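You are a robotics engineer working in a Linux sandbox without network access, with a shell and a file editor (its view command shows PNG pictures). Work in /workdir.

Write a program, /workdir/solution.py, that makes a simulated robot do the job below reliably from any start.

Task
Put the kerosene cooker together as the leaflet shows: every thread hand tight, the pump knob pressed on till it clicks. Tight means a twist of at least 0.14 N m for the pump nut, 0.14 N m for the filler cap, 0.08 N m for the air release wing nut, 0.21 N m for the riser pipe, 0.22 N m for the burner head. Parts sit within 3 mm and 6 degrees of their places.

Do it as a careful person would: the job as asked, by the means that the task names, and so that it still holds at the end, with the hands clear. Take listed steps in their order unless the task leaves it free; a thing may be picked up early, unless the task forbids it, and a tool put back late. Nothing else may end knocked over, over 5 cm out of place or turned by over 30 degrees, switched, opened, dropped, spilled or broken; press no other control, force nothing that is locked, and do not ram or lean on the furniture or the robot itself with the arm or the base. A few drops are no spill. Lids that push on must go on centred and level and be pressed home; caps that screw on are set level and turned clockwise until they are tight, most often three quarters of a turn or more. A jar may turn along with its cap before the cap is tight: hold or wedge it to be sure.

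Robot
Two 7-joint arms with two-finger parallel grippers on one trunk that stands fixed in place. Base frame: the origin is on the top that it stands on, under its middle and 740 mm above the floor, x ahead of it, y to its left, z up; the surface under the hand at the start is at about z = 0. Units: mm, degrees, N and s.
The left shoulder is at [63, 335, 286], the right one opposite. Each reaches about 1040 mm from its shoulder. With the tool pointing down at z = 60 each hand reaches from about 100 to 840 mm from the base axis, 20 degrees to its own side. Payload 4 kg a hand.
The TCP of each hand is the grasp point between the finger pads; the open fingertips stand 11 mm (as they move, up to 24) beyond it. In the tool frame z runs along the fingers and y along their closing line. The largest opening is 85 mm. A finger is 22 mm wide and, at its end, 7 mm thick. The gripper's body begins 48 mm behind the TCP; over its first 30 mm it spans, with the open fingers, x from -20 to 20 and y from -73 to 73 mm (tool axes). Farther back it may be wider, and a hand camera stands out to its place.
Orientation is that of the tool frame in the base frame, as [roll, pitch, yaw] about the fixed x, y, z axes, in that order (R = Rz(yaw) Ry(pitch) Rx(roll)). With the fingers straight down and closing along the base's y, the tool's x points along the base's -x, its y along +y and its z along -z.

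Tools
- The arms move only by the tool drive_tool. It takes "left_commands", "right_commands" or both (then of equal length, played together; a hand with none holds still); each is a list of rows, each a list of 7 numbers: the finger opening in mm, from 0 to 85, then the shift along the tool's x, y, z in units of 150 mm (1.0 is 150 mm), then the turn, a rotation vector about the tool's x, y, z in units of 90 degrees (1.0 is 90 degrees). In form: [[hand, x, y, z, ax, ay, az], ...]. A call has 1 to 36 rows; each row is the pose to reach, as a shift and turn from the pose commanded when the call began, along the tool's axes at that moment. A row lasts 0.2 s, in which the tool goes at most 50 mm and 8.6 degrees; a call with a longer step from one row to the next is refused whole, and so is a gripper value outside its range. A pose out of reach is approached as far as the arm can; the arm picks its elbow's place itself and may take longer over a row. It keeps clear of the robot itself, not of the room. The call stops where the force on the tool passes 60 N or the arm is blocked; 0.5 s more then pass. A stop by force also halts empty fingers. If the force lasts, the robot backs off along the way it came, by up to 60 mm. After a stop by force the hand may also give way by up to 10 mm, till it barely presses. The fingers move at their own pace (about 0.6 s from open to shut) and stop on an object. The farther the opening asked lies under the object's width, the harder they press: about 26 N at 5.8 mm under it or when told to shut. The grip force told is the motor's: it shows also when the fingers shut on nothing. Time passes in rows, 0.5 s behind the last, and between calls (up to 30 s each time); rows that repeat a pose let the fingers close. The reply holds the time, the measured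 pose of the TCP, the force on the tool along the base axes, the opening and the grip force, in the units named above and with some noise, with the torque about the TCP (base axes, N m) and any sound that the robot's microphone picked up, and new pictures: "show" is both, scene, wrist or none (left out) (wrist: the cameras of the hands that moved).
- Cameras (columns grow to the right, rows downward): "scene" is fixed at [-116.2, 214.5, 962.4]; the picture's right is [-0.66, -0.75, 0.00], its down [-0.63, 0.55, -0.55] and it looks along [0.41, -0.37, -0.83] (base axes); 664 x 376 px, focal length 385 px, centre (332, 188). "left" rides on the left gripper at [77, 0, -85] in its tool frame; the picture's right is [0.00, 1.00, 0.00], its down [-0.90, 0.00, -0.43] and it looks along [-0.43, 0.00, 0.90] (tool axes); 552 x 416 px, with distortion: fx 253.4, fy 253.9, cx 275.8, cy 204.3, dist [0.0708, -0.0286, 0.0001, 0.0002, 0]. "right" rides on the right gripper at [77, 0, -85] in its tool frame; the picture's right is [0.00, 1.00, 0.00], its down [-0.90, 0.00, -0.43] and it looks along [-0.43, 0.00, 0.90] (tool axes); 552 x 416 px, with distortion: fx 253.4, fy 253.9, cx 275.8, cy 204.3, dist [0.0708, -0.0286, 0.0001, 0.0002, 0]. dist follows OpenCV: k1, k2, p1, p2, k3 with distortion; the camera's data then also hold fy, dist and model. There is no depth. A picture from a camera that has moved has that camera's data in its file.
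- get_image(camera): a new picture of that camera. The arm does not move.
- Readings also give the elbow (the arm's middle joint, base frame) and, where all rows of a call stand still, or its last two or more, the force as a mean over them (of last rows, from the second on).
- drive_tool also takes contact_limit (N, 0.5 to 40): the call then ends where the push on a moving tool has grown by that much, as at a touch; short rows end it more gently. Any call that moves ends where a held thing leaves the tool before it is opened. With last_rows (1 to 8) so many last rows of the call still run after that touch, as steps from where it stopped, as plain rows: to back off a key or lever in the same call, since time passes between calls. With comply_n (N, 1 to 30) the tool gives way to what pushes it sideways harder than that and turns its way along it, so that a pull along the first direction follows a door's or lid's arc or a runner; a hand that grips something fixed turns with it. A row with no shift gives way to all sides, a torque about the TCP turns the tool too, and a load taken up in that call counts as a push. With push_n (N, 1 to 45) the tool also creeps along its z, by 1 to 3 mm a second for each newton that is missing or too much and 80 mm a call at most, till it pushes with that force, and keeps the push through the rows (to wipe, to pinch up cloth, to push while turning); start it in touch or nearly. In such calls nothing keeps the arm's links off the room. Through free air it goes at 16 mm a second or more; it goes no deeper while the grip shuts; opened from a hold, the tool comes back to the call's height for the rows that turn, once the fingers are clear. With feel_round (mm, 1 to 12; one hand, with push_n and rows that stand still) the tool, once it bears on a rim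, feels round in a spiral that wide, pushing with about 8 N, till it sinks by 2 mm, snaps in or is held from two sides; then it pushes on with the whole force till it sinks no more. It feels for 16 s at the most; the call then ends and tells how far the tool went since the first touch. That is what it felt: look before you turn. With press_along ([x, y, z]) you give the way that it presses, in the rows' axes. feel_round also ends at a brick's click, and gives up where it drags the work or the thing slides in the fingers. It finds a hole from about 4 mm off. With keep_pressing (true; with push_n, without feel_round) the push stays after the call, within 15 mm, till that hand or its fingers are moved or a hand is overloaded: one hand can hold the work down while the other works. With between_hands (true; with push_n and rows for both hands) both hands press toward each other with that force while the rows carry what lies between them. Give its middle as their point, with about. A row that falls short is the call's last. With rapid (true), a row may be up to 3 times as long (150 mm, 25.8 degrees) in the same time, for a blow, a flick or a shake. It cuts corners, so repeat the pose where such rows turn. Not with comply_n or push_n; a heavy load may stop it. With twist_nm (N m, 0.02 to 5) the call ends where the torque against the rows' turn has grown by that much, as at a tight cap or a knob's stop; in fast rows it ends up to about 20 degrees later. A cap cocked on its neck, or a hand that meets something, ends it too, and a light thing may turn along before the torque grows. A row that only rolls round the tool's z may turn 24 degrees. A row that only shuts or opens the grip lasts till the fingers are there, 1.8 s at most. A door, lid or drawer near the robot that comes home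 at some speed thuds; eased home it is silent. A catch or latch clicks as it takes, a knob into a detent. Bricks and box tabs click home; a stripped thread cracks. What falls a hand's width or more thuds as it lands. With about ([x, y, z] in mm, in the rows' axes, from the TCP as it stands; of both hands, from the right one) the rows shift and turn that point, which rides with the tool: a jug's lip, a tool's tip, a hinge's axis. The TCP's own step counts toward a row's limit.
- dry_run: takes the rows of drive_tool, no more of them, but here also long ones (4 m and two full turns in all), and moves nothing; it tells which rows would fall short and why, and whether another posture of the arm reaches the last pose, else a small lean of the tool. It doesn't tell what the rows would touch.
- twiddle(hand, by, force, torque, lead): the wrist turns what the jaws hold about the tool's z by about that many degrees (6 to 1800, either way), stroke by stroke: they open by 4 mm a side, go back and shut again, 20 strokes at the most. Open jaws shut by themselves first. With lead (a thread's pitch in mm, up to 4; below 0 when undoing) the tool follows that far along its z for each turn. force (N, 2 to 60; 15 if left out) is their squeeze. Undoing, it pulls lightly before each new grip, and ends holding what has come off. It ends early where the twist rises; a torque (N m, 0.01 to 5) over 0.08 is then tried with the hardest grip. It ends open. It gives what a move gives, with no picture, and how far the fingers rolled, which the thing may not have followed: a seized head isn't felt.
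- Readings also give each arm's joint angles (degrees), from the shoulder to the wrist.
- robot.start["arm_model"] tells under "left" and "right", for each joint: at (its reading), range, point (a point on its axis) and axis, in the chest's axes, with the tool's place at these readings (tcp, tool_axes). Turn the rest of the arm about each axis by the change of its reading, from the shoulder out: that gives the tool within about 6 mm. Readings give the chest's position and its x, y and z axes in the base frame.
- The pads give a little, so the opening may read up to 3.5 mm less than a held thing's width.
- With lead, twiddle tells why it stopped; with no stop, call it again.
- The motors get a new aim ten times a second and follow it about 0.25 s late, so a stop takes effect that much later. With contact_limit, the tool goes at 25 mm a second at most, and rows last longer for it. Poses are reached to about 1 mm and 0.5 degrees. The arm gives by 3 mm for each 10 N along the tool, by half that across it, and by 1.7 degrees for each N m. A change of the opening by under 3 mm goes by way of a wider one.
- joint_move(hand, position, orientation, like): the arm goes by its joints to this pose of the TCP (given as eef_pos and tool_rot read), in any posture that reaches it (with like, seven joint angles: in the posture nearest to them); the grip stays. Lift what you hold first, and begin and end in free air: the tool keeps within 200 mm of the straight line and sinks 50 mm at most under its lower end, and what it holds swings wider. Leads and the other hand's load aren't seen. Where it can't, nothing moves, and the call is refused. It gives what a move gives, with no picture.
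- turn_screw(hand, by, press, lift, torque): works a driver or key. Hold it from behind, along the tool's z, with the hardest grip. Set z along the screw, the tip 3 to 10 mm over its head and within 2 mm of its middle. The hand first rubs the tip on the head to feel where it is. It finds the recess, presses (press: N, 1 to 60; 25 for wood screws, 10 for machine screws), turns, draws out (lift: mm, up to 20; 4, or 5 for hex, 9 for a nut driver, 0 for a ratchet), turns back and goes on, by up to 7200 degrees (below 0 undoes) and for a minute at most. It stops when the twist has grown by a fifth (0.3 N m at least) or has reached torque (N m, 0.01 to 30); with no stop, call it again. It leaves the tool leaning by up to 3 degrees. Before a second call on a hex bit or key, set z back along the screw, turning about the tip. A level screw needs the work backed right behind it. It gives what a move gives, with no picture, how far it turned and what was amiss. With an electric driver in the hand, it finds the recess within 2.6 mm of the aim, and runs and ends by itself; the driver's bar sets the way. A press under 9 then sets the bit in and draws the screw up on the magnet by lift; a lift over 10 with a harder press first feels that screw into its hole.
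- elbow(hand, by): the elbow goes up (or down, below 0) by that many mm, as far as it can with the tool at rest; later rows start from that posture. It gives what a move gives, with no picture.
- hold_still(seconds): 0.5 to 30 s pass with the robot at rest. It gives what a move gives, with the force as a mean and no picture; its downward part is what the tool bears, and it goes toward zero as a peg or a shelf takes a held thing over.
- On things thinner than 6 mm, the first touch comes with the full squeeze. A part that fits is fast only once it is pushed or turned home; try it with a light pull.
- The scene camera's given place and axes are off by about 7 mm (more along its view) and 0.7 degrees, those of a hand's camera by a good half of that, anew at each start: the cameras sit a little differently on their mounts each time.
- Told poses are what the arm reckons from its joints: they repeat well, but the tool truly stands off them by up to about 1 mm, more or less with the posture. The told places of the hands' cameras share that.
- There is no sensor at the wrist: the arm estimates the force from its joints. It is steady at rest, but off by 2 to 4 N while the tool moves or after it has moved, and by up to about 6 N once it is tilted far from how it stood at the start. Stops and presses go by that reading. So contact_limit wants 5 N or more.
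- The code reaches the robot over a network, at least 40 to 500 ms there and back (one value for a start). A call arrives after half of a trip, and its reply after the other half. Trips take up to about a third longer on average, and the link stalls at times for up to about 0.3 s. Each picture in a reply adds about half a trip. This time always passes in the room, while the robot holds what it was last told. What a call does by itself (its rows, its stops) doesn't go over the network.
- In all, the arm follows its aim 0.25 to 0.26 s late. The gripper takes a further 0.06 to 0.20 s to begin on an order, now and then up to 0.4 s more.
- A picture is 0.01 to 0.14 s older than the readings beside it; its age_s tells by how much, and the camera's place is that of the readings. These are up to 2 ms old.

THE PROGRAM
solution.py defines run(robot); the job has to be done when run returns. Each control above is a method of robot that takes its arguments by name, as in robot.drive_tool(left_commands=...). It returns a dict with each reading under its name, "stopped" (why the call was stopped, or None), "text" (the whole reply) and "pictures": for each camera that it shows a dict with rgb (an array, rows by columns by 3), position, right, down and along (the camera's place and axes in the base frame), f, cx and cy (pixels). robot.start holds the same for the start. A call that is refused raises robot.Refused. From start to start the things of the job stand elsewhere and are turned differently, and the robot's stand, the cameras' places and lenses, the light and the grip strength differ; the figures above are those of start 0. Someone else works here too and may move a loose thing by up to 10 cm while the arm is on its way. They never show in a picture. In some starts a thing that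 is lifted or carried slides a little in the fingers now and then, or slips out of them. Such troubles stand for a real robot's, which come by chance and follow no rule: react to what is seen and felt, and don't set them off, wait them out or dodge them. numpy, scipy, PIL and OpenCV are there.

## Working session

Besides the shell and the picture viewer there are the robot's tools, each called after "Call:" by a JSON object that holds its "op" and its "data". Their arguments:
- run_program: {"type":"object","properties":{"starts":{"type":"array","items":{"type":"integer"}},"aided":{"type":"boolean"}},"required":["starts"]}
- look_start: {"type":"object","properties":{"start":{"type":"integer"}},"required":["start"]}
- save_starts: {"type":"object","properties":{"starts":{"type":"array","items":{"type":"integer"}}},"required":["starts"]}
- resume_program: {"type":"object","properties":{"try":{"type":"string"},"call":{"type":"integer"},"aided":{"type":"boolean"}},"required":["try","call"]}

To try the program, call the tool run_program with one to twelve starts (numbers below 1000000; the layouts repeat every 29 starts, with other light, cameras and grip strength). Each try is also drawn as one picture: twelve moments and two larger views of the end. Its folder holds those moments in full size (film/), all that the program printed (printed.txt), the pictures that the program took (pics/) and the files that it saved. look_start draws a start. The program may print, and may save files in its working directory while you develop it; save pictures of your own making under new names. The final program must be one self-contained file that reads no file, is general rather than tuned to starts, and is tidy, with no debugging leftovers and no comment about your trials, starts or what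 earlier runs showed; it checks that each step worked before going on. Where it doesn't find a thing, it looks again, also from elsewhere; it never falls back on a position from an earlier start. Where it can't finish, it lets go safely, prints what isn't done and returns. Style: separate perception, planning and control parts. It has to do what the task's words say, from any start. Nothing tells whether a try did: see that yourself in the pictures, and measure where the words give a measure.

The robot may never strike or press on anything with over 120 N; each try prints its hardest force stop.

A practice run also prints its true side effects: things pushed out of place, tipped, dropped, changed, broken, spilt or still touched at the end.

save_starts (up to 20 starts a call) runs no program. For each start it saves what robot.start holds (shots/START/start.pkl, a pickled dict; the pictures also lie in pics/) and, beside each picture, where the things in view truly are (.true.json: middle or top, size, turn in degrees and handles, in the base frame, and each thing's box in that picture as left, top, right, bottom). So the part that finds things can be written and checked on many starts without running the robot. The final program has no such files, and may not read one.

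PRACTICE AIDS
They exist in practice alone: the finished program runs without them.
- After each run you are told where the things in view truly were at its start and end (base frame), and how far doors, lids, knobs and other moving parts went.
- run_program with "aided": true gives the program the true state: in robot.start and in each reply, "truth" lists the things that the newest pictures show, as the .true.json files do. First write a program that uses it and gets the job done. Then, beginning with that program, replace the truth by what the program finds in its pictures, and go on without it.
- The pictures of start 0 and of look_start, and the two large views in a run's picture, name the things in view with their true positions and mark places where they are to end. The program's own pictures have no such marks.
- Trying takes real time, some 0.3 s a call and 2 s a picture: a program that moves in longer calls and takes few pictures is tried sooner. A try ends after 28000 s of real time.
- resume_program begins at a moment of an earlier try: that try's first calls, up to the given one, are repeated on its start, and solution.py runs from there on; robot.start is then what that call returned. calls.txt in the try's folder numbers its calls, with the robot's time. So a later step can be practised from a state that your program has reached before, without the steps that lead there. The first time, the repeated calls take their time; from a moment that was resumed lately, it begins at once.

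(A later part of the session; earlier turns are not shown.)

```bash
cd /workdir; cat src/n_job.py
```

```text
# =============================================================================
# Control: putting the cooker together
# =============================================================================

SQUEEZE = 8.0           # how far under a part's width the fingers are told to shut
FIRM_TWIST = 0.3        # N m: more than any thread needs, and less than turns the tank along
PECKS = (0, 1.8, -1.8, 3.6, -3.6)   # where along the pads to try a part that lands on a rim
ATTEMPTS = 10


class Job:
    def __init__(self, robot):
        self.bench = Bench(robot)
        self.planner = Planner(self.bench.room, [arm.linkage for arm in self.bench.arms])
        self.arm, self.goal = self.bench.arms[0], self.bench.arms[0].aim    # the arm that worked last, and where it was sent

    def carry_out(self, step):
        """Fetch the part for a step and mount it; after a setback, find it again and start over."""
        lost, staged, self.planner.shunned = None, False, []
        for _ in range(ATTEMPTS):
            try:
                self.put_back(self.arm)
                thing, lost = self.locate(step, lost), None
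                if not step.needs_force and self.is_seated(thing, step):
                    return self.bench.count_as_fitted(thing)
                plan = self.take(thing, step, staged)
                if plan.spot is None:
                    return self.mount(self.arm, step)
                self.set_down(self.arm, plan.spot)
                staged = True
            except Setback as setback:
                print(f"{step.kind.name}: {setback}")
                self.planner.shunned.append((self.arm.linkage, self.goal))
                lost, staged = lost if setback.spot is None else setback.spot, False
        raise Impasse(f"the {step.kind.name} could not be mounted")

    def approach(self, arm, pose):
        self.arm, self.goal = arm, pose
        self.bench.travel(arm, pose)

    def locate(self, step, lost):
        """Find the part for a step; one that was lost at a spot over its seat may have dropped onto that."""
        if lost is None:
            return self.bench.likeliest_loose(step.kind) or self.bench.search(step.kind)
        if max(flat_distance(point, self.seat_of(step)[:3, 3]) for point in (lost, self.arm.aim[:3, 3])) < 50 + step.kind.radius:
            self.back_off(self.arm, step.kind.holds[0].width + SEAT_GAP)
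            seen = self.inspect_seat(self.arm, step)
            if seen.quality > LIKELY or credible(seen) and not step.thread:
                self.bench.room.add(seen)
                return seen
        return self.bench.search(step.kind, lost)

    def plan(self, thing, step, staged):
        """How to take a part; one that was set down for a better grip shouldn't be set down the same way again."""
        for most_tilt in [tilt_of(thing.pose) - 45] * staged + [tilt_of(thing.pose) + 10]:
            plan = self.planner.choose(thing, step, self.bench.tank.pose, most_tilt, self.arm.linkage)
            if plan:
                return plan
        self.bench.room.remove(thing)
        raise Setback("there is no way to take it", thing.middle)

    def take(self, thing, step, staged):
        """Close in on a part, looking at it on the way, and lift it; tell the plan."""
        for allowed in (6, 6, 9, 12):
            plan = self.plan(thing, step, staged)
            arm, part = self.bench.arm_of(plan.linkage), plan.part
            self.approach(arm, self.planner.stand_off(arm.linkage, part @ plan.grip.pose).pose)
            arm.grip(plan.grip.hold.width + PICK_GAP)
            for nearer in (False, True):
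                if nearer:
                    arm.glide(part @ plan.grip.pose @ shift(z=-45))
                thing = self.bench.confirm(arm, thing)
                part = turned_like(thing.kind, thing.pose, plan.part)
                if pose_gap(part, plan.part, thing.kind.radius) > allowed:
                    break
            else:
                self.lift(arm, thing, part, plan.grip)
                return plan
        raise Setback("the pictures of it don't agree")

    def lift(self, arm, thing, part, grip):
        tool, opening = part @ grip.pose, arm.opening
        arrived = not arm.probe(tool, 10, pace=5) or pose_gap(arm.pose, tool, 0) < 2
        if arrived and lies_flat(thing, self.bench.room.things):
            arm.probe(shift(z=-7) @ tool, 5, pace=1)
            arm.glide(shift(z=0.5) @ arm.aim)
        if arrived:
            arm.grip(grip.hold.width - SQUEEZE)
        if not arrived or not arm.holds(grip.hold) or arm.width > grip.hold.width + 2.5:
            arm.grip(opening)
            arm.glide(tool @ shift(z=-60))
            self.bench.replace(thing, None)
            raise Setback("the fingers didn't close on it" if arrived else "the hand met something on the way to it", thing.middle)
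        held = inverse(arm.pose) @ part
        arm.load = Load(thing.kind, grip, shift(*(held - inverse(grip.pose))[:3, 3] * [1, 0, 1]) @ inverse(grip.pose), part)
        self.bench.room.remove(thing)
        arm.glide((raised(arm.linkage, tool, self.planner.lift_needed(thing.kind, part)) or self.planner.stand_off(arm.linkage, tool)).pose, 20)

    def check_hold(self, arm):
        """Look at the part in a hand, which may have slid; tell the view."""
        view = arm.look().mask_fingers()
        seen = find_in_hand(view, arm.load.kind, arm.load.held, self.bench.room.things)
        if seen.quality > DOUBTFUL:
            arm.load.held = seen.pose
        return view

    def back_off(self, arm, opening):
        """Let go, and draw the hand back."""
        arm.load = None
        if arm.opening < opening:
            arm.grip(opening)
        if posture(arm.linkage, arm.aim @ shift(z=-45)):
            arm.glide(arm.aim @ shift(z=-45), 15)

    def lower(self, arm, height, give, offsets=(0,)):
        """Lower the held part until it rests within `give` of a height, trying it at some offsets along the pads."""
        start, aside = arm.aim, unit(np.cross(arm.aim[:3, 1], Z))

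        def excess():
            return (arm.pose @ arm.load.held)[2, 3] - height

        for offset in offsets:
            if offset:
                arm.glide(shift(z=start[2, 3] - arm.aim[2, 3]) @ arm.aim, 8)
                arm.glide(shift(*offset * aside) @ start)
            if arm.probe(shift(z=-excess() - 6) @ arm.aim, 6) and excess() <= give:
                return True
        return False

    def set_down(self, arm, spot):
        """Stand the held part on the table, or a rod in its hole."""
        load, in_hole = arm.load, arm.load.kind in RODS and tilt_of(spot) < 30
        self.approach(arm, shift(z=45) @ spot @ inverse(load.held))
        self.check_hold(arm)
        arm.glide(shift(z=38 if in_hole else 8) @ spot @ inverse(load.held))
        self.lower(arm, spot[2, 3], 15, PECKS if in_hole else (0,))
        self.bench.room.add(Thing(load.kind, spot))
        self.back_off(arm, load.grip.hold.width + SEAT_GAP)

    def put_back(self, arm):
        """Return what a failed attempt has left in a hand, turning the hand as it was when it took it."""
        load = arm.load
        if load:
            spot = pose_of(load.origin[:3, 3], (load.origin @ load.grip.pose @ load.held)[:3, :3])
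            lowest = [carry(pose, load.kind.hull)[:, 2].min() for pose in (load.origin, spot)]
            self.set_down(arm, shift(z=lowest[0] - lowest[1]) @ spot)

    def mount(self, arm, step):
        opening = arm.load.grip.hold.width + SEAT_GAP
        spin, sweep = self.insert(arm, step)
        screwing = step.thread and Screwing(arm, step, spin, sweep)
        if screwing:
            screwing.tighten()
        elif step.needs_force:
            self.click_home(arm)
        self.back_off(arm, opening)
        above, opening, seen = arm.aim, arm.opening, self.inspect_seat(arm, step)
        seated = self.is_seated(seen, step)
        if screwing and seen.quality > LIKELY and not seated:
            self.approach(arm, above)
            arm.grip(opening)
            screwing.undo()
        if not step.needs_force and not (credible(seen) and seated):
            raise Setback("it doesn't sit in its place", seen.middle)
        self.bench.count_as_fitted(seen if seen.quality > LIKELY and seated else Thing(step.kind, self.seat_of(step) @ turn(Z, spin)))

    def align(self, arm, step):
        """Bring the held part to just above what it goes onto; tell its turn there and the sweep of a stroke."""
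        load, tank = arm.load, self.bench.tank

        def tool(height):
            return tank.pose @ shift(*step.at, step.entry + height) @ turn(Z, spin) @ inverse(load.held)

        for _ in range(4):
            slid = pose_gap(inverse(load.held), load.grip.pose, 30) > 3
            cost, spin, sweep = self.planner.seating(arm.linkage, Grip(load.grip.hold, inverse(load.held), 1) if slid else load.grip, step, tank.pose)
            if cost == math.inf:
                raise Setback("this grip can't seat it")
            self.approach(arm, tool(HOVER))
            for height, lower, allowed in ((HOVER, 7, 6), (7, 2.5, 2.5)):
                view = self.check_hold(arm)
                self.bench.sight_cooker(view, [(load.kind.solids, view.tool @ load.held)])
                if pose_gap(arm.aim, tool(height), 20) > allowed:
                    break
                arm.glide(tool(lower), 8)
            else:
                return spin, sweep
        raise Setback("it can't be lined up")

    def insert(self, arm, step):
        """Lower the held part until it rests on its seat or thread; tell its turn and the sweep of a stroke."""
        for by_feel in (False, False, True, True):
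            spin, sweep = self.align(arm, step)
            start = arm.aim
            if self.lower(arm, step.seat, step.give, (0,) if by_feel else PECKS):
                return spin, sweep
            if by_feel:
                arm.feel_round()
                if self.lower(arm, step.seat, step.give):
                    return spin, sweep
            arm.glide(shift(z=start[2, 3] - arm.aim[2, 3] + 10) @ arm.aim, 8)
        raise Setback("it doesn't go on")

    def click_home(self, arm):
        for force in (18, 30):
            arm.probe(shift(z=-16) @ arm.aim, force)
            if any("snap" in sound for sound in arm.sounds[-4:]):
                return
        arm.glide(shift(z=30) @ arm.aim, 8)
        raise Setback("it doesn't click")

    def seat_of(self, step):
        return self.bench.tank.pose @ step.place

    def is_seated(self, thing, step):
        return np.linalg.norm((thing.pose - self.seat_of(step))[:3, 3]) < 2.5 and tilt_of(thing.pose) < 5

    def inspect_seat(self, arm, step):
        """The part as it sits on the cooker; while there is doubt, look at it from other sides too."""
        room, views = self.bench.room, []
        seen = expected = Thing(step.kind, self.seat_of(step), 0.0)
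        at_hand = [arm.look().mask_fingers()] if flat_distance(arm.aim[:3, 3], expected.middle) < 130 else []
        room.add(expected)
        try:
            for view in itertools.chain(at_hand, self.bench.views_around(expected.middle, step.seat + step.kind.height + 70)):
                views.append(view)
                self.bench.sight_cooker(view, [expected.body])
                seen = find_on_cooker(views, step.kind, self.seat_of(step), room.apart_from(expected))
                if seen.quality > LIKELY and self.is_seated(seen, step):
                    break
        finally:
            room.remove(expected)
        return seen

    def stand_clear(self):
        """Put down what a hand still holds, and take both hands away from the work."""
        for arm in self.bench.arms:
            try:
                self.put_back(arm)
                if self.bench.tank:
                    self.bench.park(arm, beads([self.bench.tank.middle, self.bench.tank.middle + 500 * Z]))
            except Setback as setback:
                print(f"while standing clear: {setback}")


class Screwing:
    """Turns a part that rests on its thread, stroke by stroke."""

    def __init__(self, arm, step, spin, sweep):
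        self.arm, self.step, self.load, self.hold = arm, step, arm.load, arm.load.grip.hold
        self.first, self.last, self.angle, self.turned = spin, spin - sweep, spin, 0.0
        self.frame = shift(*(arm.aim @ arm.load.held)[:3, 3]) @ turn(Z, heading((arm.aim @ arm.load.held)[:3, 0]) - spin)
        self.grip = inverse(arm.load.held)
        self.needed = 360 * step.thread.travel / step.thread.pitch

    def sunk(self, turned):
        return shift(z=-np.clip(turned, 0, self.needed) * self.step.thread.pitch / 360) @ self.frame

    def stroke(self, end, limit=FIRM_TWIST):
        """Turn the part until an angle or a twist is reached, and let go of it; tell whether it resisted."""
        arm, turned = self.arm, self.turned + self.angle - end
        poses = arc(shift(z=-0.5) @ self.sunk(turned), self.grip, self.angle, end, gently=turned > self.needed - 120)
        stopped = arm.drive(poses + poses[-1:], twist_nm=limit)
        if stopped:
            middle = (self.angle + end) / 2
            end = middle + heading((inverse(self.frame @ turn(Z, middle)) @ arm.aim @ inverse(self.grip))[:3, 0])
        self.turned, self.angle, twist = self.turned + self.angle - end, end, arm.twist
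        arm.load = None
        arm.grip(turning_width(self.step.kind, self.hold) + SEAT_GAP)
        return stopped or twist - arm.twist > FIRM_TWIST

    def take_hold(self, start):
        """Turn the open hand back to an angle, or as far as a flat part allows, and close it again."""
        arm, period = self.arm, self.step.kind.period
        if not self.hold.is_round:
            start = self.angle + period * int((start - self.angle) / period + 0.03 * np.sign(start - self.angle))
        self.grip, self.frame[2, 3] = self.load.grip.pose, self.step.seat + self.step.thread.travel
        poses = arc(self.sunk(self.turned), self.grip, self.angle, start)
        stopped = arm.drive(straight_line(arm.aim, poses[0], 10) + poses[1:], self.hold.width - SQUEEZE)
        self.angle, self.load.held = start, inverse(self.grip)
        if stopped or not arm.holds(self.hold):
            raise Setback("the fingers lost it between two strokes", self.frame[:3, 3])
        arm.load = self.load

    def tighten(self):
        """Go on until the part has twice met resistance at the end of its thread, or the pads have long been slipping on it."""
        at_end = in_a_row = 0
        while self.turned < self.needed + 720:
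            slipping = self.hold.is_round and self.turned > self.needed + 90
            end = max(self.last, self.angle - 40) if in_a_row else self.last
            resisted = self.stroke(end, self.step.thread.tight + 0.05 if slipping else FIRM_TWIST)
            at_end += resisted and self.turned > 0.85 * self.needed
            in_a_row = (in_a_row + 1) * resisted
            if 2 in (at_end, in_a_row):
                return None if self.turned > 0.6 * self.needed else self.undo()
            self.take_hold(self.first)
        if self.comes_off():
            raise Setback("the thread didn't catch")

    def comes_off(self):
        """Pull lightly at the part; if it stays, let go of it."""
        arm, start = self.arm, self.arm.aim
        if not arm.probe(shift(z=self.step.entry + 10 - (start @ self.load.held)[2, 3]) @ start, 7):
            return True
        arm.load = None
        arm.drive([start], self.hold.width + SEAT_GAP)
        return False

    def undo(self):
        """Unscrew a part that has jammed, and lift it off."""
        self.turned = min(self.turned, self.needed)
        for _ in range(2 + int((self.turned + 100) / (self.first - self.last))):
            self.take_hold(self.last)
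            self.stroke(self.first, 2 * FIRM_TWIST)
        self.take_hold(self.angle)
        if self.comes_off():
            raise Setback("it jammed on the thread")
        raise Impasse(f"the {self.step.kind.name} neither goes home nor comes off")


def run(robot):
    job, steps = Job(robot), list(STEPS)
    try:
        job.bench.survey()
        while steps:
            job.carry_out(steps[0])
            print(f"{steps.pop(0).kind.name}: done")
    except (Setback, Impasse) as trouble:
        print(f"Stopped: {trouble}. Not done: {', '.join(step.kind.name for step in steps)}.")
    job.stand_clear()
```

```bash
cd /workdir; cat src/m_bench.py src/l_arm.py
```

```text
# =============================================================================
# Control: getting about, and keeping track of where things are
# =============================================================================

class Bench:
    """Both arms in their room."""

    AHEAD = np.array([400.0, 0.0, 0.0])     # where the search for the work begins

    def __init__(self, robot):
        self.arms = [Arm(robot, side) for side in ("left", "right")]
        self.room = Room([arm.linkage.foot for arm in self.arms])
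        self.cameras, self.tank, self.fitted, self.mirages = [], None, {}, []

    def arm_of(self, linkage):
        return next(arm for arm in self.arms if arm.linkage is linkage)

    def partner(self, arm):
        return next(other for other in self.arms if other is not arm)

    def route(self, arm, goal):
        return plan_route(self.room, arm.linkage, arm.posture, goal, arm.opening, arm.cargo, self.partner(arm).outline)

    def park(self, arm, busy):
        """Move an arm aside if that brings it clearly farther from some points."""
        def crowding(joints):
            return np.sum(np.maximum(0, 1 - cdist(skeleton(arm.linkage, joints)[0][14:], busy).min(1) / 330) ** 2)

        arm.lift_elbow()
        outward, now = np.sign(arm.linkage.foot[1]), crowding(arm.joints)
        poses = [hand_down(arm.linkage.foot + out * bearing(outward * side) + CRUISE * Z, outward * side)
                 for out in (300, 420) for side in range(-45, 106, 15)]
        goals = [goal for goal in (posture(arm.linkage, pose) for pose in poses) if goal and self.is_free(arm, goal)
                 and crowding(goal.joints) < 0.7 * now - 0.1]
        for goal in sorted(goals, key=lambda goal: crowding(goal.joints) + abs(goal.joints[0] - arm.joints[0]) / 300)[:6]:
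            route = self.route(arm, goal)
            if not route.blocked and route.trespass < 10:
                return arm.follow(route)

    def travel(self, arm, pose, daring=True):
        """Bring a tool to a pose, with the other arm out of the way; only a daring move may graze what no picture showed."""
        goal = posture(arm.linkage, pose)
        if goal is None:
            raise Setback(f"the {arm.side} arm can't reach the place")
        arm.lift_elbow()
        way = np.linspace(arm.joints, goal.joints, 5)
        self.park(self.partner(arm), np.concatenate([skeleton(arm.linkage, joints)[0][14:] for joints in way]))
        route = self.route(arm, goal)
        if route.blocked or route.trespass > 10 and not daring:
            raise Setback(f"the {arm.side} arm has no free way")
        arm.follow(route)

    def is_free(self, arm, goal):
        """Whether a posture is known to be clear of everything but the other arm, which can make way."""
        column = beads([self.partner(arm).linkage.foot, self.partner(arm).linkage.foot + 600 * Z])
        return (self.room.trespass(carry(goal.pose, hand_points(85.0)) - 10 * Z) == 0 and self.room.clearance(goal.pose, 85.0) > 15
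                and robot_gap(arm.linkage, goal.joints, 85.0, column) > 10)

    def look(self, arm):
        view = arm.look().mask_fingers()
        self.room.carve(view)
        self.room.refresh()
        return view

    def view_from(self, arm, pose):
        """A picture from a pose, or None if the hand can't get there safely."""
        goal = posture(arm.linkage, pose)
        if goal is None or not self.is_free(arm, goal):
            return None
        try:
            self.travel(arm, pose, daring=False)
            if arm.opening < 85:
                arm.grip(85)
            return self.look(arm)
        except Setback:
            return None

    def explore(self, coverage, middle, radius, count, thorough=False):
        """Take up to so many pictures of the table around a point, each from where it adds most."""
        views = []
        for _ in range(count):
            for linkage, pose in coverage.ranked(middle, radius, thorough):
                view = self.view_from(self.arm_of(linkage), pose)
                if view:
                    coverage.add(view, linkage)
                    views.append(view)
                    break
            else:
                break
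        return views

    def first_views(self, arm):
        """Look around on the spot, and learn from the pictures how the camera sits and how it sees the table."""
        roll, views = turn(Z, -60 * np.sign(arm.joints[6] * arm.linkage.signs[6])), []
        for opening in (85, 45, 12):
            arm.drive(straight_line(arm.aim, arm.aim @ roll, 1) if views else [], opening)
            views.append(arm.look())
        calibrate_on_pads(views)
        arm.lens.learn_table([view.mask_fingers() for view in views])
        for view in views:
            self.room.carve(view)
        self.room.refresh()
        self.cameras.append((arm.linkage, views[0]))
        return views

    def views_around(self, point, height, arms=None):
        """Pictures of a point from up to three sides, each taken only when it is asked for."""
        def effort(arm):
            return abs(flat_distance(arm.linkage.foot, point) - 450) + 0.4 * flat_distance(arm.aim[:3, 3], point)

        sides = []
        for arm, rise in itertools.product(arms or sorted(self.arms, key=effort), (0, 90)):
            out = (point - arm.linkage.foot) * [1, 1, 0]
            stand = arm.linkage.foot + unit(out) * np.clip(np.linalg.norm(out), 260, 640) + (height + rise) * Z
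            rolls = sorted((-120, 0, 120), key=lambda roll: abs(roll + arm.joints[6] * arm.linkage.signs[6]))
            for side in heading(out) + np.array(rolls) if flat_distance(stand, point) < 130 else ():
                view = all(abs(wrapped(side - other)) > 65 for other in sides) and self.view_from(arm, hand_down(stand, side))
                if view:
                    sides.append(side)
                    yield view

    def tank_views(self, arm):
        """Look at the tank from all around, and correct the camera's mount by it."""
        views = list(self.views_around(self.tank.middle, 175, [arm]))
        if len(views) > 1:
            self.tank.pose = calibrate_on_tank(views, self.tank.pose, self.room.apart_from(self.tank))
        return views

    def survey(self):
        """Find the tank and everything that belongs to it."""
        views = [view for arm in self.arms for view in self.first_views(arm)]
        coverage = Coverage(self.room, self.cameras, views)
        for radius in (450, 600, 800):
            views += self.explore(coverage, self.AHEAD, radius, 5)
            self.tank = find_large(views, Chart(views, self.AHEAD, radius + 150, 5.0), TANK, [])
            if self.tank and self.tank.quality > LIKELY:
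                break
        else:
            raise Impasse("the tank is nowhere to be seen")
        self.room.add(self.tank)
        views += self.explore(coverage, self.tank.middle, 600, 12)
        self.list_large(views, (BOARD, RACK, PAN_SUPPORT), self.tank.middle, 750)
        for arm in self.arms:
            views += self.tank_views(arm)
        self.list_large(views, (BOARD, RACK, PAN_SUPPORT), self.tank.middle, 750)
        self.list_small(views, SMALL_PARTS, self.tank.middle, 630)
        for thing in sorted(self.loose(*SMALL_PARTS), key=lambda thing: -thing.quality):
            self.settle(views, thing.kind, self.tank.middle, 630)

    def loose(self, *kinds):
        return [thing for thing in self.room.things if thing.kind in kinds and thing not in self.fitted]

    def list_large(self, views, kinds, middle, radius):
        """Find some large things anew around a point, and the rods with their holder."""
        chart = Chart(views, middle, radius, 5.0)
        for kind in kinds:
            stale = self.loose(kind) + [rod for rod in self.loose(*RODS) if kind is RACK and in_rack(rod, self.room.things)]
            scenery = [thing for thing in self.room.things if thing not in stale]
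            found = find_large(views, chart, kind, scenery, [thing.pose for thing in self.loose(kind)])
            if found and found.quality > np.clip(0.8 * max((thing.quality for thing in stale), default=0), DOUBTFUL, LIKELY):
                self.room.remove(*stale)
                self.room.add(found, *(find_rods(views, found, scenery + [found], stale) if kind is RACK else ()))

    def list_small(self, views, kinds, middle, radius):
        """Find some small parts anew around a point."""
        self.room.remove(*self.loose(*kinds))
        for thing in find_small(views, Chart(views, middle, radius), kinds, self.room.things, self.room.open_ground(), self.mirages):
            self.room.add(thing, *stand_under(thing, self.room.things))

    def likeliest_loose(self, kind):
        return max(self.loose(kind), key=lambda thing: thing.quality, default=None)

    def replace(self, thing, seen):
        """Put a new account of a part in the place of the old; without one, the old was a mirage."""
        self.room.remove(thing)
        if seen:
            self.room.add(seen, *stand_under(seen, self.room.things))
        else:
            self.mirages.append(thing)
        return seen

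    def scrutinise(self, thing, least=FAIR):
        """Look at a doubtful part from near by; tell it if it proves real."""
        views, seen = (), thing
        for view in self.views_around(thing.middle, max(130, thing.points[:, 2].max() + 50)):
            views += (view,)
            seen = find_again(views, thing, self.room.apart_from(thing))
            if seen.quality > SURE and seen.is_level or len(views) > 1 and not 0.2 < seen.quality < SURE:
                break
        return self.replace(thing, Thing(seen.kind, seen.pose, seen.quality, seen.edges, views) if seen.quality > least else None)

    def settle(self, views, kind, middle, radius):
        """The small part that was listed from some pictures; if a near look refutes it, the next best takes its place."""
        for _ in range(3):
            thing = self.likeliest_loose(kind)
            if not thing or thing.quality > SURE and thing.is_level or self.scrutinise(thing):
                return self.likeliest_loose(kind)
            self.list_small(views, [kind], middle, radius)
        return None

    def recognise(self, views, kind, middle, radius):
        """The part of a kind that pictures around a point show, or None."""
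        if kind in SMALL_PARTS:
            self.list_small(views, [kind], middle, radius)
            return self.settle(views, kind, middle, radius)
        self.list_large(views, [RACK if kind in RODS else kind], middle, radius + RACK.radius)
        stray = kind in RODS and find_stray_rod(views, kind, middle, radius + kind.radius, self.room.things)
        if stray and credible(stray) and not in_rack(stray, self.room.things):
            self.room.add(stray)
            stray = self.scrutinise(stray, SURE - 0.05)
            if stray:
                return stray
        found = self.likeliest_loose(kind)
        return found if found and credible(found) and flat_distance(found.middle, middle) < radius + kind.radius else None

    def search(self, kind, spot=None):
        """Look for a part around the spot where it was lost, if there is one, and then all over the table."""
        coverage, views, stages = Coverage(self.room, self.cameras, []), [], [(self.tank.middle, 650, 12), (self.tank.middle, 800, 8)]
        if spot is not None:
            views, stages = list(itertools.islice(self.views_around(spot, 210), 2)), [(spot, 150, 0), (spot, 330, 5), *stages]
        for middle, radius, count in stages:
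            views += self.explore(coverage, middle, radius, count, thorough=True)
            found = views and self.recognise(views, kind, middle, radius)
            if found:
                return found
        raise Impasse(f"the {kind.name} is nowhere to be seen")

    def confirm(self, arm, thing):
        """The part as it shows from a hand that is closing in on it."""
        seen = self.replace(thing, follow_up(self.look(arm), thing, self.room.apart_from(thing)))
        if not seen:
            raise Setback("it isn't where it was seen", thing.middle)
        return seen

    def count_as_fitted(self, thing):
        self.fitted[thing] = inverse(self.tank.pose) @ thing.pose
        self.room.remove(thing)
        self.room.add(thing)

    def sight_cooker(self, view, in_front):
        """Bring the pose of the tank and of all that is on it up to date."""
        found = find_cooker(view, self.tank.pose, [(thing.kind, place) for thing, place in self.fitted.items()], in_front)
        if found.quality < DOUBTFUL:
            raise Setback("the cooker can't be made out")
        self.tank.pose = found.pose
        for thing, place in self.fitted.items():
            thing.pose = found.pose @ place
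        self.room.refresh()


# =============================================================================
# Control: the arms
# =============================================================================

class Setback(Exception):
    """Something didn't work out as planned; `spot` tells where a part was lost, if one was."""

    def __init__(self, message, spot=None):
        super().__init__(message)
        self.spot = spot


class Impasse(Exception):
    """The job can't be finished."""


@dataclass
class Load:
    """A part in a hand."""
    kind: Kind
    grip: Grip          # as it was planned
    held: np.ndarray    # its pose in the tool's frame, as it was last seen
    origin: np.ndarray  # where it was taken from


class Arm:
    """One arm with its hand and camera; `aim` is the pose that the tool was last told to take."""

    def __init__(self, robot, side):
        self.robot, self.side, self.load, self.sounds = robot, side, None, []
        self.linkage = Linkage(robot.start["arm_model"][side], np.array(robot.start["chest position"]))
        self.note(robot.start)
        self.aim, self.opening = self.pose, min(85.0, self.width)
        self.told_mount = inverse(self.pose) @ camera_pose(robot.start["pictures"][side])
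        self.lens = Lens(self.told_mount)

    def note(self, reply):
        read = {key[len(self.side) + 1:]: value for key, value in reply.items() if key.startswith(self.side)}
        self.pose = pose_of(read["eef_pos"], Rotation.from_euler("xyz", read["tool_rot"], degrees=True).as_matrix())
        self.joints, self.width, self.squeeze = np.array(read["joint angles"]), read["width"], read["gripper_force"]
        self.twist = read["wrist_torque"][2]
        self.fell_short = any("out of reach" in key for key in read)
        self.sounds.append(str(reply.get("heard", "")))

    def call(self, control, **arguments):
        try:
            reply = getattr(self.robot, control)(**arguments)
        except self.robot.Refused as refusal:
            raise Setback(f"the {self.side} arm refused a move ({refusal})") from None
        before = self.pose[:3, 3]
        self.note(reply)
        if self.load and not self.holds(self.load.grip.hold):
            self.aim, way, hold, self.load = self.pose, self.pose[:3, 3] - before, self.load.grip.hold, None
            self.grip(hold.width + SEAT_GAP)
            raise Setback("it slipped out of the fingers", self.pose[:3, 3] - min(200, np.linalg.norm(way)) * unit(way))
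        return reply

    def holds(self, hold):
        return self.width > hold.width - min(4.5, 0.45 * hold.width)

    @property
    def posture(self):
        return Posture(self.joints, self.aim)

    @property
    def outline(self):
        return skeleton(self.linkage, self.joints)[0]

    @property
    def cargo(self):
        """Points of the part in the hand, in the tool's frame."""
        if not self.load:
            return np.zeros((0, 3))
        return carry(self.load.held, self.load.kind.points[::1 + len(self.load.kind.points) // 200])

    def drive(self, poses, opening=None, **options):
        """Lead the tool through the poses, a row each, and then set the fingers; tell whether it was stopped."""
        rows = [(self.opening, pose) for pose in poses]
        if opening is not None:
            rows.append((float(np.clip(opening, 0, 85)), poses[-1] if poses else self.aim))
        for first in range(0, len(rows), 36):
            openings, goals = zip(*rows[first:first + 36])
            steps = [inverse(self.aim) @ goal for goal in goals]
            commands = np.c_[openings, [step[:3, 3] / 150 for step in steps], unwrapped(map(rotation_vector, steps)) / 90]
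            self.reply = self.call("drive_tool", **{self.side + "_commands": commands.round(6).tolist()}, **options)
            stopped = self.reply["stopped"]
            if stopped or "push_n" in options:
                self.aim = nearest_on_way([self.aim, *goals], self.pose) if "row's line" in str(stopped) else self.pose
                return True
            self.aim, self.opening = goals[-1], openings[-1]
            if self.fell_short and np.linalg.norm((self.pose - self.aim)[:3, 3]) > 3:
                self.aim = self.pose
                raise Setback(f"the {self.side} arm fell short of its aim")
        return False

    def glide(self, pose, pace=35):
        """Go to a pose along a straight line, at most `pace` millimetres a row."""
        if self.drive(straight_line(self.aim, pose, pace)):
            raise Setback(f"the {self.side} hand met something")

    def probe(self, pose, force, pace=2):
        """Go slowly toward a pose until the hand meets a force; tell whether it did."""
        return self.drive(straight_line(self.aim, pose, pace), contact_limit=force)

    def feel_round(self):
        """Rub a held part in a spiral on what it bears on, until it sinks in."""
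        self.drive([self.aim] * 2, push_n=8, feel_round=4, press_along=(-self.aim[2, :3]).tolist())

    def swing(self, goal):
        """Go to a posture by the joints."""
        angles = Rotation.from_matrix(goal.pose[:3, :3]).as_euler("xyz", degrees=True)
        stopped = self.call("joint_move", hand=self.side, position=goal.pose[:3, 3].tolist(),
                            orientation=angles.tolist(), like=goal.joints.tolist())["stopped"]
        self.aim = self.pose if stopped else goal.pose
        if stopped:
            raise Setback(f"the {self.side} arm was stopped on its way")

    def follow(self, route):
        for goal in route.postures:
            if goes_straight(self.posture, goal):
                self.glide(goal.pose)
            else:
                self.swing(goal)

    def grip(self, opening):
        self.drive([], opening)

    def lift_elbow(self):
        """Rolling the hand to and fro lets the elbow sag sideways; bring it back on top, clear of the work."""
        if abs(self.joints[2]) > 30:
            self.glide((raised(self.linkage, self.aim, CRUISE - self.aim[2, 3]) or self.posture).pose)
            self.call("elbow", hand=self.side, by=300)

    def look(self):
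        """Take a picture, in free air."""
        self.drive([self.aim], show="wrist")
        picture = self.reply["pictures"][self.side]
        self.aim = pose_of(self.pose[:3, 3], camera_pose(picture)[:3, :3] @ self.told_mount[:3, :3].T)
        return View(picture, self.lens, self.aim, self.width)
```

```bash
cd /workdir; cat src/k_grasp.py src/i_route.py src/j_survey.py
```

```text
LEANS = (0, *(side * lean for lean in (8, 16, 25, 35, 42, 50, 58, 75, 90, 122, 130, 138, 145, 165) for side in (-1, 1)), 180)
PICK_GAP, SEAT_GAP = 15.0, 7.0      # by how much the open fingers clear a part, on the table and on the cooker
STAND_OFFS = (120, 95, 70)          # how far from a part the hand stops to look at it
HOVER = 25.0                        # how far above its entry a part stops to be lined up


@dataclass(frozen=True, eq=False)
class Grip:
    hold: Hold
    pose: np.ndarray    # of the tool, in the part's frame
    merit: float        # the share of the hold that the pads cover well


@lru_cache(maxsize=None)
def grips(hold, lean):
    """The ways to close on a hold with the tool leaning from the part's axis by some degrees, the best first."""
    axes = turn(Y, lean) @ turn(X, 180)
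    across, along = axes[:3, 0], axes[:3, 2]
    if abs(lean) < 60:
        ends = lattice(span(14, 2), [0], hold.floor + 11 * abs(across[2]) + np.arange(hold.high - hold.floor))
    else:
        ends = lattice(span(14, 1), [0], np.arange(hold.low - 6, hold.high + 6))
        ends = ends[ends[:, 0] * np.sign(along[0]) + 11 * abs(across[0]) < hold.width / 2 + 0.5]
    band = np.linspace(hold.low, hold.high, 13)[:, None] * Z - ends[:, None]
    sideways, depth = band @ across, -band @ along
    cover = np.clip((11 - np.abs(sideways)) / 5, 0, 1) * np.clip(depth / 2.5, 0, 1) * (depth < 36)
    merits = cover.mean(1) - 0.01 * np.abs(sideways.mean(1)) - 0.001 * depth.mean(1)
    frame = turn(Z, hold.frame[0]) @ shift(y=hold.frame[1])
    return [Grip(hold, frame @ shift(*ends[k] - fingertip(hold.width) * along) @ axes, merits[k])
            for k in np.argsort(-merits) if merits[k] > hold.least]


def turning_width(kind, hold):
    """How far apart the fingers must be to turn around a part."""
    return hold.width if hold.is_round else 2 * kind.hull[:, 0].max()


def squared_up(pose):
    """The same pose of a round part, turned about its axis so that its y is level."""
    up = pose[2, :3]
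    return pose @ turn(Z, heading(up)) if math.hypot(up[0], up[1]) > 0.01 else pose


def turned_like(kind, pose, like):
    """The same pose of a part, turned about its axis to be as near as it can to another."""
    spin = heading(pose[:3, :3].T @ like[:3, 0])
    return pose @ turn(Z, spin - wrapped(spin, kind.period) if kind.period else spin)


@dataclass
class Plan:
    """How an arm takes a part and where it brings it: to its seat, or to a spot on the table for a better grip."""
    cost: float
    linkage: Linkage
    grip: Grip
    part: np.ndarray            # the pose of the part, turned about its axis as the grip needs it
    spot: np.ndarray = None     # its pose on the table, if it doesn't go to its seat


class Planner:
    """Finds grips that fit both where a part lies and where it goes."""

    def __init__(self, room, linkages):
        self.room, self.linkages = room, linkages
        self.shunned = []   # the arms and poses of the tool with which an attempt has failed
        self.outlooks = {}

    def stand_off(self, linkage, tool):
        return next(filter(None, (posture(linkage, tool @ shift(z=-back)) for back in STAND_OFFS)), None)

    def lift_needed(self, kind, part):
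        """How far a part has to rise to clear what stands around it."""
        return max(60, self.room.height_around(part[:3, 3], kind.radius + 100) + 25 - carry(part, kind.hull)[:, 2].min())

    def stance(self, linkage, kind, part, grip, gap):
        """What speaks against a hand holding a part at a pose, coming or leaving; infinite if it can't."""
        room, tool, width = self.room, part @ grip.pose, min(85.0, grip.hold.width + gap)
        hand, here = carry(tool, hand_points(width)), posture(linkage, tool)
        back = here and self.stand_off(linkage, tool)
        if not back or hand[:, 2].min() < 0.5 or hand[hand_points(width)[:, 2] < -20, 2].min() < 8:
            return math.inf
        other = next(other for other in self.linkages if other is not linkage)
        spare = min(robot_gap(linkage, end.joints, width, beads([other.foot, other.shoulder + 60 * Z])) for end in (here, back))
        clear = math.inf
        for pose, opening in ((tool, width), (tool, grip.hold.width), (tool @ shift(z=-50), width)):
            clear = min(clear, room.clearance(pose, opening)) if clear > 0.5 and spare > -12 else 0
        if clear <= 0.5:
            return math.inf
        needed = self.lift_needed(kind, part)
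        top = raised(linkage, tool, needed)
        short = needed - (top.pose[2, 3] - tool[2, 3] if top else 0)
        distrust = sum((3 if arm is linkage else 1.5) * max(0.0, 1 - pose_gap(tool, pose, 200) / 400) for arm, pose in self.shunned)
        return (3 / (1 + clear) + max(0.0, 1 - spare / 25) + 0.1 * room.trespass(np.concatenate([hand, carry(back.pose, hand_points(width))]))
                + short / 25 + (STAND_OFFS[0] - np.linalg.norm((back.pose - tool)[:3, 3])) / 50
                + abs(here.joints[6]) / 300 + 0.2 * (abs(here.joints[5]) < 15) + distrust)

    def picks(self, linkage, thing, hold, lean):
        """For each grip of that lean that can take the part: the cost, and the part's pose as the grip needs it."""
        kind, ways, best = thing.kind, grips(hold, lean), {}
        tips = np.array([carry(grip.pose, np.concatenate([pad.corners for pad in pads(hold.width)])) for grip in ways]).reshape(-1, 3)
        for spin in np.arange(0, 360, kind.period or 15) if ways else ():
            part = (thing.pose if kind.period else squared_up(thing.pose)) @ turn(Z, spin)
            points = carry(part, tips)
            fits = (points[:, 2] - floor_under(points, self.room.things)).reshape(len(ways), -1).min(1) > 0.9
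            if fits.any():
                grip = ways[np.argmax(fits)]
                cost = self.stance(linkage, kind, part, grip, PICK_GAP) + 3 * (1 - grip.merit)
                cost += abs((part @ grip.pose)[2, 1]) + max(0.0, tilt_of(part @ grip.pose @ turn(X, 180)) - 35) / 20
                if cost < best.get(grip, (math.inf,))[0]:
                    best[grip] = cost, part
        return best

    def seating(self, linkage, grip, step, tank):
        """The cost of seating a part, its turn about its axis as it goes on, and the sweep of a screwing stroke."""
        kind, pitch = step.kind, 10 if step.thread else step.kind.period or 15
        seat = tank @ step.place @ shift(z=1 if step.thread else 2.5)
        gap = SEAT_GAP + (turning_width(kind, grip.hold) - grip.hold.width if step.thread else 0)
        spins = np.arange(0, 360, pitch)
        costs = np.array([self.stance(linkage, kind, seat @ turn(Z, spin), grip, gap) for spin in spins])
        hover = tank @ shift(*step.at, step.entry + HOVER + 5)
        starts = np.array([0 if posture(linkage, hover @ turn(Z, spin) @ grip.pose) else math.inf for spin in spins])
        if not step.thread:
            return (costs + starts).min(), spins[np.argmin(costs + starts)], 0
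        best = math.inf, 0, 0
        for sweep in range(40, 241, pitch) if grip.hold.is_round else (kind.period,):
            worst = np.max([np.roll(costs, k) for k in range(sweep // pitch + 1)], axis=0) + starts + 100 / sweep
            best = min(best, (worst.min(), spins[np.argmin(worst)], sweep))
        return best

    def spots(self, linkage, thing, finishers):
        """Open places on the table that this arm reaches with ease, and so does one that can seat the part."""
        cells = self.room.cells
        awkward = [np.maximum(0, np.abs(np.linalg.norm(cells - arm.foot[:2], axis=1) - 440) - 130) for arm in (linkage, *finishers)]
        room = self.room.elbow_room()
        worth = np.minimum(room, 80 + thing.kind.radius) - awkward[0] - np.min(awkward[1:], axis=0) - 0.02 * cdist(cells, [thing.middle[:2]])[:, 0]
        worth += 0.4 * np.minimum(0, cdist(cells, self.room.feet[:, :2]).min(1) - 280)
        worth[room < thing.kind.radius + 8] = -math.inf
        for _ in range(3):
            if worth.max() > -120:
                spot = cells[np.argmax(worth)]
                worth[np.linalg.norm(cells - spot, axis=1) < 90] = -math.inf
                yield spot

    def outlook(self, thing):
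        """How much harder than usual it will be to take a lying part with a grip that can raise it."""
        key = thing.pose.round(1).tobytes()
        if key not in self.outlooks:
            lean = min(LEANS, key=lambda lean: abs(tilt_of(thing.pose) - 40 - lean))
            costs = [cost for linkage in self.linkages for side in (1, -1)
                     for cost, _ in self.picks(linkage, thing, thing.kind.holds[0], side * lean).values()]
            self.outlooks[key] = np.clip(min(costs, default=math.inf) - 4, 0, 15)
        return self.outlooks[key]

    def staging(self, linkage, grip, thing, tilts, spots):
        """The cost of setting a part down at one of some tilts, and its pose there."""
        kind, best = thing.kind, (math.inf, None)
        for tilt in tilts:
            lying = turn(grip.pose[:3, 1], tilt)
            slant = tilt_of(lying @ grip.pose @ turn(X, 180))
            for (rank, spot), spin in itertools.product(enumerate(spots), range(0, 360, 30)) if slant < 60 else ():
                axes = turn(Z, spin) @ lying
                cost = abs(tilt) / 30 + 0.2 * rank + max(0.0, slant - 35) / 20 + 2 * abs(axes[:2, 2] @ unit(spot - linkage.foot[:2]))
                if cost < best[0]:
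                    part = settled(kind, shift(*spot) @ axes @ shift(*-kind.middle), self.room.things)
                    cost += self.stance(linkage, kind, part, grip, SEAT_GAP)
                    if tilt and cost < best[0]:
                        cost += self.outlook(Thing(kind, part))
                    best = min(best, (cost, part), key=lambda entry: entry[0])
        return best

    def choose(self, thing, step, tank, most_tilt, last_used):
        """The best plan for a part, or None; it may be set down on the way at any tilt up to `most_tilt`."""
        self.room.refresh(without=thing)
        kind, self.outlooks = thing.kind, {}
        seating = lru_cache(maxsize=None)(lambda linkage, grip: self.seating(linkage, grip, step, tank)[0])
        tilts = sorted({side * rest for rest in kind.rests for side in (1, -1) if rest <= most_tilt})

        @lru_cache(maxsize=None)
        def spots(linkage):
            able = ([arm for arm in self.linkages if seating(arm, grip) < math.inf] for lean in LEANS[:7] for grip in grips(kind.holds[0], lean)[:1])
            return list(self.spots(linkage, thing, next(filter(None, able), self.linkages)))

        best = Plan(math.inf, None, None, None)
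        for lean, hold, linkage in itertools.product(LEANS, kind.holds, self.linkages):
            direct = abs(lean) / (2.5 if step.thread else 4 if 0 in tilts else 12) + 0.5 * (linkage is not last_used)
            if abs(lean) > (90 if kind in RODS else 60) or step.thread and hold is not kind.holds[0] or kind in SMALL_PARTS and 1 < tilt_of(thing.pose) < 45:
                direct = math.inf
            staged = 5 + abs(lean) / 40 if tilts else math.inf
            if min(direct, staged) + 0.6 < best.cost and abs(abs(lean) - tilt_of(thing.pose)) < 62:
                for grip, (cost, part) in self.picks(linkage, thing, hold, lean).items():
                    if cost + direct < best.cost:
                        best = min(best, Plan(cost + direct + seating(linkage, grip), linkage, grip, part), key=lambda plan: plan.cost)
                    if cost + staged < best.cost:
                        extra, spot = self.staging(linkage, grip, thing, tilts, spots(linkage))
                        best = min(best, Plan(cost + staged + extra, linkage, grip, part, spot), key=lambda plan: plan.cost)
        self.room.refresh()
        return best if best.cost < math.inf else None
CRUISE = 335.0                  # height of the tool's centre on its way from place to place
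ROW_TURN, ROW_ROLL = 8.0, 23.0  # how far the tool may turn in a row, and how far if it only rolls
MAST = np.concatenate([beads([(0, 0, 0), (0, 0, 110)]) + 30 * bearing(60 * k) for k in range(6)] + [beads([(0, 0, 110), (-190, 0, 900)])])


def skeleton(linkage, joints):
    """Points along the middle of an arm, from its foot to its palm, and the pose of its tool."""
    bones, tool = linkage.bones(joints)
    return beads([linkage.foot, *bones, carry(tool, (0, 0, -60))]), tool


def robot_gap(linkage, joints, width, others):
    """How much room an arm has to spare toward its own foot, the camera mast and the other arm's points."""
    line, tool = skeleton(linkage, joints)
    hand = carry(tool, hand_points(width))
    return min(cdist(hand, line[:22]).min() - 58, cdist(hand, MAST).min() - 45, cdist(line[12:], MAST).min() - 90,
               cdist(hand, others).min() - 62, cdist(line, others).min() - 132)


@dataclass(eq=False)
class Posture:
    joints: np.ndarray
    pose: np.ndarray


def posture(linkage, pose):
    joints = linkage.solve(pose)
    return None if joints is None else Posture(joints, pose)


def raised(linkage, pose, most):
    """The posture straight above a pose, as high as the arm gets up to `most`; None if that is no height at all."""
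    return next(filter(None, (posture(linkage, shift(z=rise) @ pose) for rise in np.arange(most, 15, -15))), None)


def waypoints(linkage, end, cruise):
    """Sets of postures that lead from one end of a route up or back, and on to a comfortable place at cruising height."""
    above = raised(linkage, end.pose, cruise - end.pose[2, 3])
    behind = posture(linkage, end.pose @ shift(z=-100)) if end.pose[2, 2] > -0.94 else None
    out = (end.pose[:3, 3] - linkage.foot) * [1, 1, 0]
    easy = linkage.solve(hand_down(linkage.foot + unit(out) * np.clip(np.linalg.norm(out), 300, 480) + cruise * Z, heading(out)))
    if easy is not None:
        easy[6] = end.joints[6]
        easy = Posture(easy, linkage.bones(easy)[1])
    return [via for via in ([], [above], [behind], [easy], [above, easy], [behind, easy]) if all(via)]


def goes_straight(a, b):
    """Whether the tool is led along a line between two postures, rather than swung by the joints."""
    way, change = (b.pose - a.pose)[:3, 3], np.abs(b.joints - a.joints)
    parallel = np.abs(b.pose - a.pose)[:3, :3].max() < 0.1 and change.max() < 90
    return parallel and (math.hypot(*way[:2]) < 10 or np.linalg.norm(way) < 110) or change[:6].max() < 15 and change[6] < 40


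def passage(linkage, a, b):
    """The postures at short intervals between two others."""
    change, way = np.abs(b.joints - a.joints), inverse(a.pose) @ b.pose
    for share in np.linspace(0, 1, 4 + int(change[:6].max() / 2.5 + change[6] / 12))[1:-1]:
        joints = a.joints + share * (b.joints - a.joints)
        yield Posture(joints, a.pose @ nudge(share * np.r_[way[:3, 3], rotation_vector(way)]) if goes_straight(a, b) else linkage.bones(joints)[1])


@dataclass
class Route:
    postures: list
    blocked: bool       # by something known or by the robot itself
    trespass: float     # how much farther than its start it leads into space that isn't known to be free


def plan_route(room, linkage, start, goal, width, load, others):
    """The best way between two postures; `load` holds the points of what the hand carries, in the tool's frame."""
    moving = np.concatenate([hand_points(width), load])
    cruise = CRUISE + max(0.0, moving[:, 2].max() - 60)

    @lru_cache(maxsize=None)
    def margins(here):
        """The gaps to things and to the robot, and what they and any trespass cost."""
        points = np.concatenate([carry(here.pose, moving), skeleton(linkage, here.joints)[0][30:-12] - 50 * Z])
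        gaps, spare, trespass = room.gaps(points, 30), robot_gap(linkage, here.joints, width, others), room.trespass(points)
        return np.array([gaps.min(), spare, trespass, ((1 - gaps / 30) ** 2).sum() + max(0.0, 1 - spare / 20) + 0.3 * trespass])

    @lru_cache(maxsize=None)
    def troubles(a, b):
        """How often a leg is blocked, how far it trespasses, and its cost; near an end it may be as tight as that is."""
        gaps, spares, trespasses, costs = np.array([margins(here) for here in passage(linkage, a, b)]).T
        gap, spare = np.min([(30, 0), *(margins(end)[:2] for end in (a, b) if end in (start, goal))], axis=0) - 3
        blocked = (gaps < np.clip(gap, 0 if goes_straight(a, b) else 6, 12)) | (spares < min(spare, -15))
        return np.array([blocked.sum(), np.maximum(0, trespasses - margins(start)[2]).sum(), costs.sum() + 1000 * blocked.sum() + 0.3])

    best, least = None, math.inf
    for out, back in itertools.product(waypoints(linkage, start, cruise), waypoints(linkage, goal, cruise)):
        legs, total = list(itertools.pairwise([start, *out, *back[::-1], goal])), np.zeros(3)
        for leg in legs:
            total += troubles(*leg) if total[2] + 0.3 < least else math.inf
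        if total[2] < least:
            best, least = Route([step for leg in legs for step in gentle_steps(linkage, *leg)], total[0] > 0, total[1]), total[2]
    return best


def gentle_steps(linkage, a, b):
    """Split a move of the joints until the tool stays near the straight line in each piece."""
    path = np.array([linkage.bones(joints)[1][:3, 3] for joints in np.linspace(a.joints, b.joints, 9)])
    strays = np.linalg.norm(path - np.linspace(path[0], path[-1], 9), axis=1).max() > 140
    if not goes_straight(a, b) and (strays or path[:, 2].min() < path[[0, -1], 2].min() - 30):
        middle = Posture((a.joints + b.joints) / 2, linkage.bones((a.joints + b.joints) / 2)[1])
        return gentle_steps(linkage, a, middle) + gentle_steps(linkage, middle, b)
    return [b]


def straight_line(start, end, pace):
    """Poses of the tool a row apart, from just after one pose to another."""
    change = inverse(start) @ end
    way, twist = change[:3, 3], rotation_vector(change)
    rolls_only = np.abs([*way, *twist[:2]]).max() < 1e-6
    count = max(1, math.ceil(np.linalg.norm(way) / pace), math.ceil(np.linalg.norm(twist) / (ROW_ROLL if rolls_only else ROW_TURN)))
    return [start @ shift(*way * k / count) @ turn(twist, k / count) for k in range(1, count + 1)]


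def arc(frame, grip, start, end, gently=False):
    """Poses of the tool a row apart, as a part in its grip turns about the z of a frame between two angles."""
    rolls_only = np.abs(grip[:2, 2:]).max() < 1e-6 and not gently
    count = math.ceil(abs(end - start) / (ROW_ROLL if rolls_only else ROW_TURN))
    return [frame @ turn(Z, angle) @ grip for angle in np.linspace(start, end, count + 1)]


def nearest_on_way(poses, pose):
    """The pose on the straight way through some poses that is nearest to another."""
    way = [poses[0], *(step for a, b in itertools.pairwise(poses) for step in straight_line(a, b, 0.1))]
    return min(way, key=lambda step: np.linalg.norm((step - pose)[:3, 3]))
class Coverage:
    """Chooses where to take the next picture of the table from."""

    def __init__(self, room, cameras, views):
        """`cameras` pairs the linkage of each arm with any view that it took with open fingers."""
        self.room, self.picked = room, np.flatnonzero((np.indices(room.SHAPE) % 3 == 0).all(0))
        self.points = np.c_[room.cells[self.picked], np.zeros(len(self.picked))]
        self.counts = sum((self.covered(view) for view in views), np.zeros(len(self.picked)))
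        self.stands, self.last_used = [], None
        for linkage, view in cameras:
            trial = copy.copy(view)
            for out, side, roll in itertools.product((290, 380, 470, 560), span(110, 14), (0, -80, 80, -150, 150)):
                trial.tool = hand_down(linkage.foot + out * bearing(side) + (CRUISE - 20) * Z, side + roll)
                if linkage.solve(trial.tool) is not None:
                    self.stands.append((linkage, trial.tool, self.covered(trial)))

    def covered(self, view):
        steep = np.linalg.norm(self.points[:, :2] - view.eye[:2], axis=1) < 0.95 * view.eye[2]
        return steep & view.shows(view.project(self.points))

    def add(self, view, linkage):
        self.counts, self.last_used = self.counts + self.covered(view), linkage
        self.stands = [stand for stand in self.stands if np.abs(stand[1] - view.tool).max() > 1.5 or
                       angle_between(stand[1][:3, 0], view.tool[:3, 0]) > 5]

    def ranked(self, middle, radius, thorough):
        """The stands that add enough to what is known around a point, the best first, each as (linkage, pose).

        Bare table needs to be seen only once, unless the search is thorough."""
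        near = np.linalg.norm(self.points[:, :2] - middle[:2], axis=1) < radius
        inland = self.room.inland[self.picked]
        cluttered = thorough | (ndimage.maximum_filter(self.room.ceiling.reshape(self.room.SHAPE), 3).ravel()[self.picked] > 0)
        worth = near * np.where(self.counts == 0, inland > -120, cluttered * (inland > 0) * (self.counts < 4) * 2 / (1 + self.counts))
        gains = [worth @ covered * (1.5 if linkage is self.last_used else 1) for linkage, _, covered in self.stands]
        return [self.stands[k][:2] for k in np.argsort(gains)[::-1] if gains[k] > 20]
```

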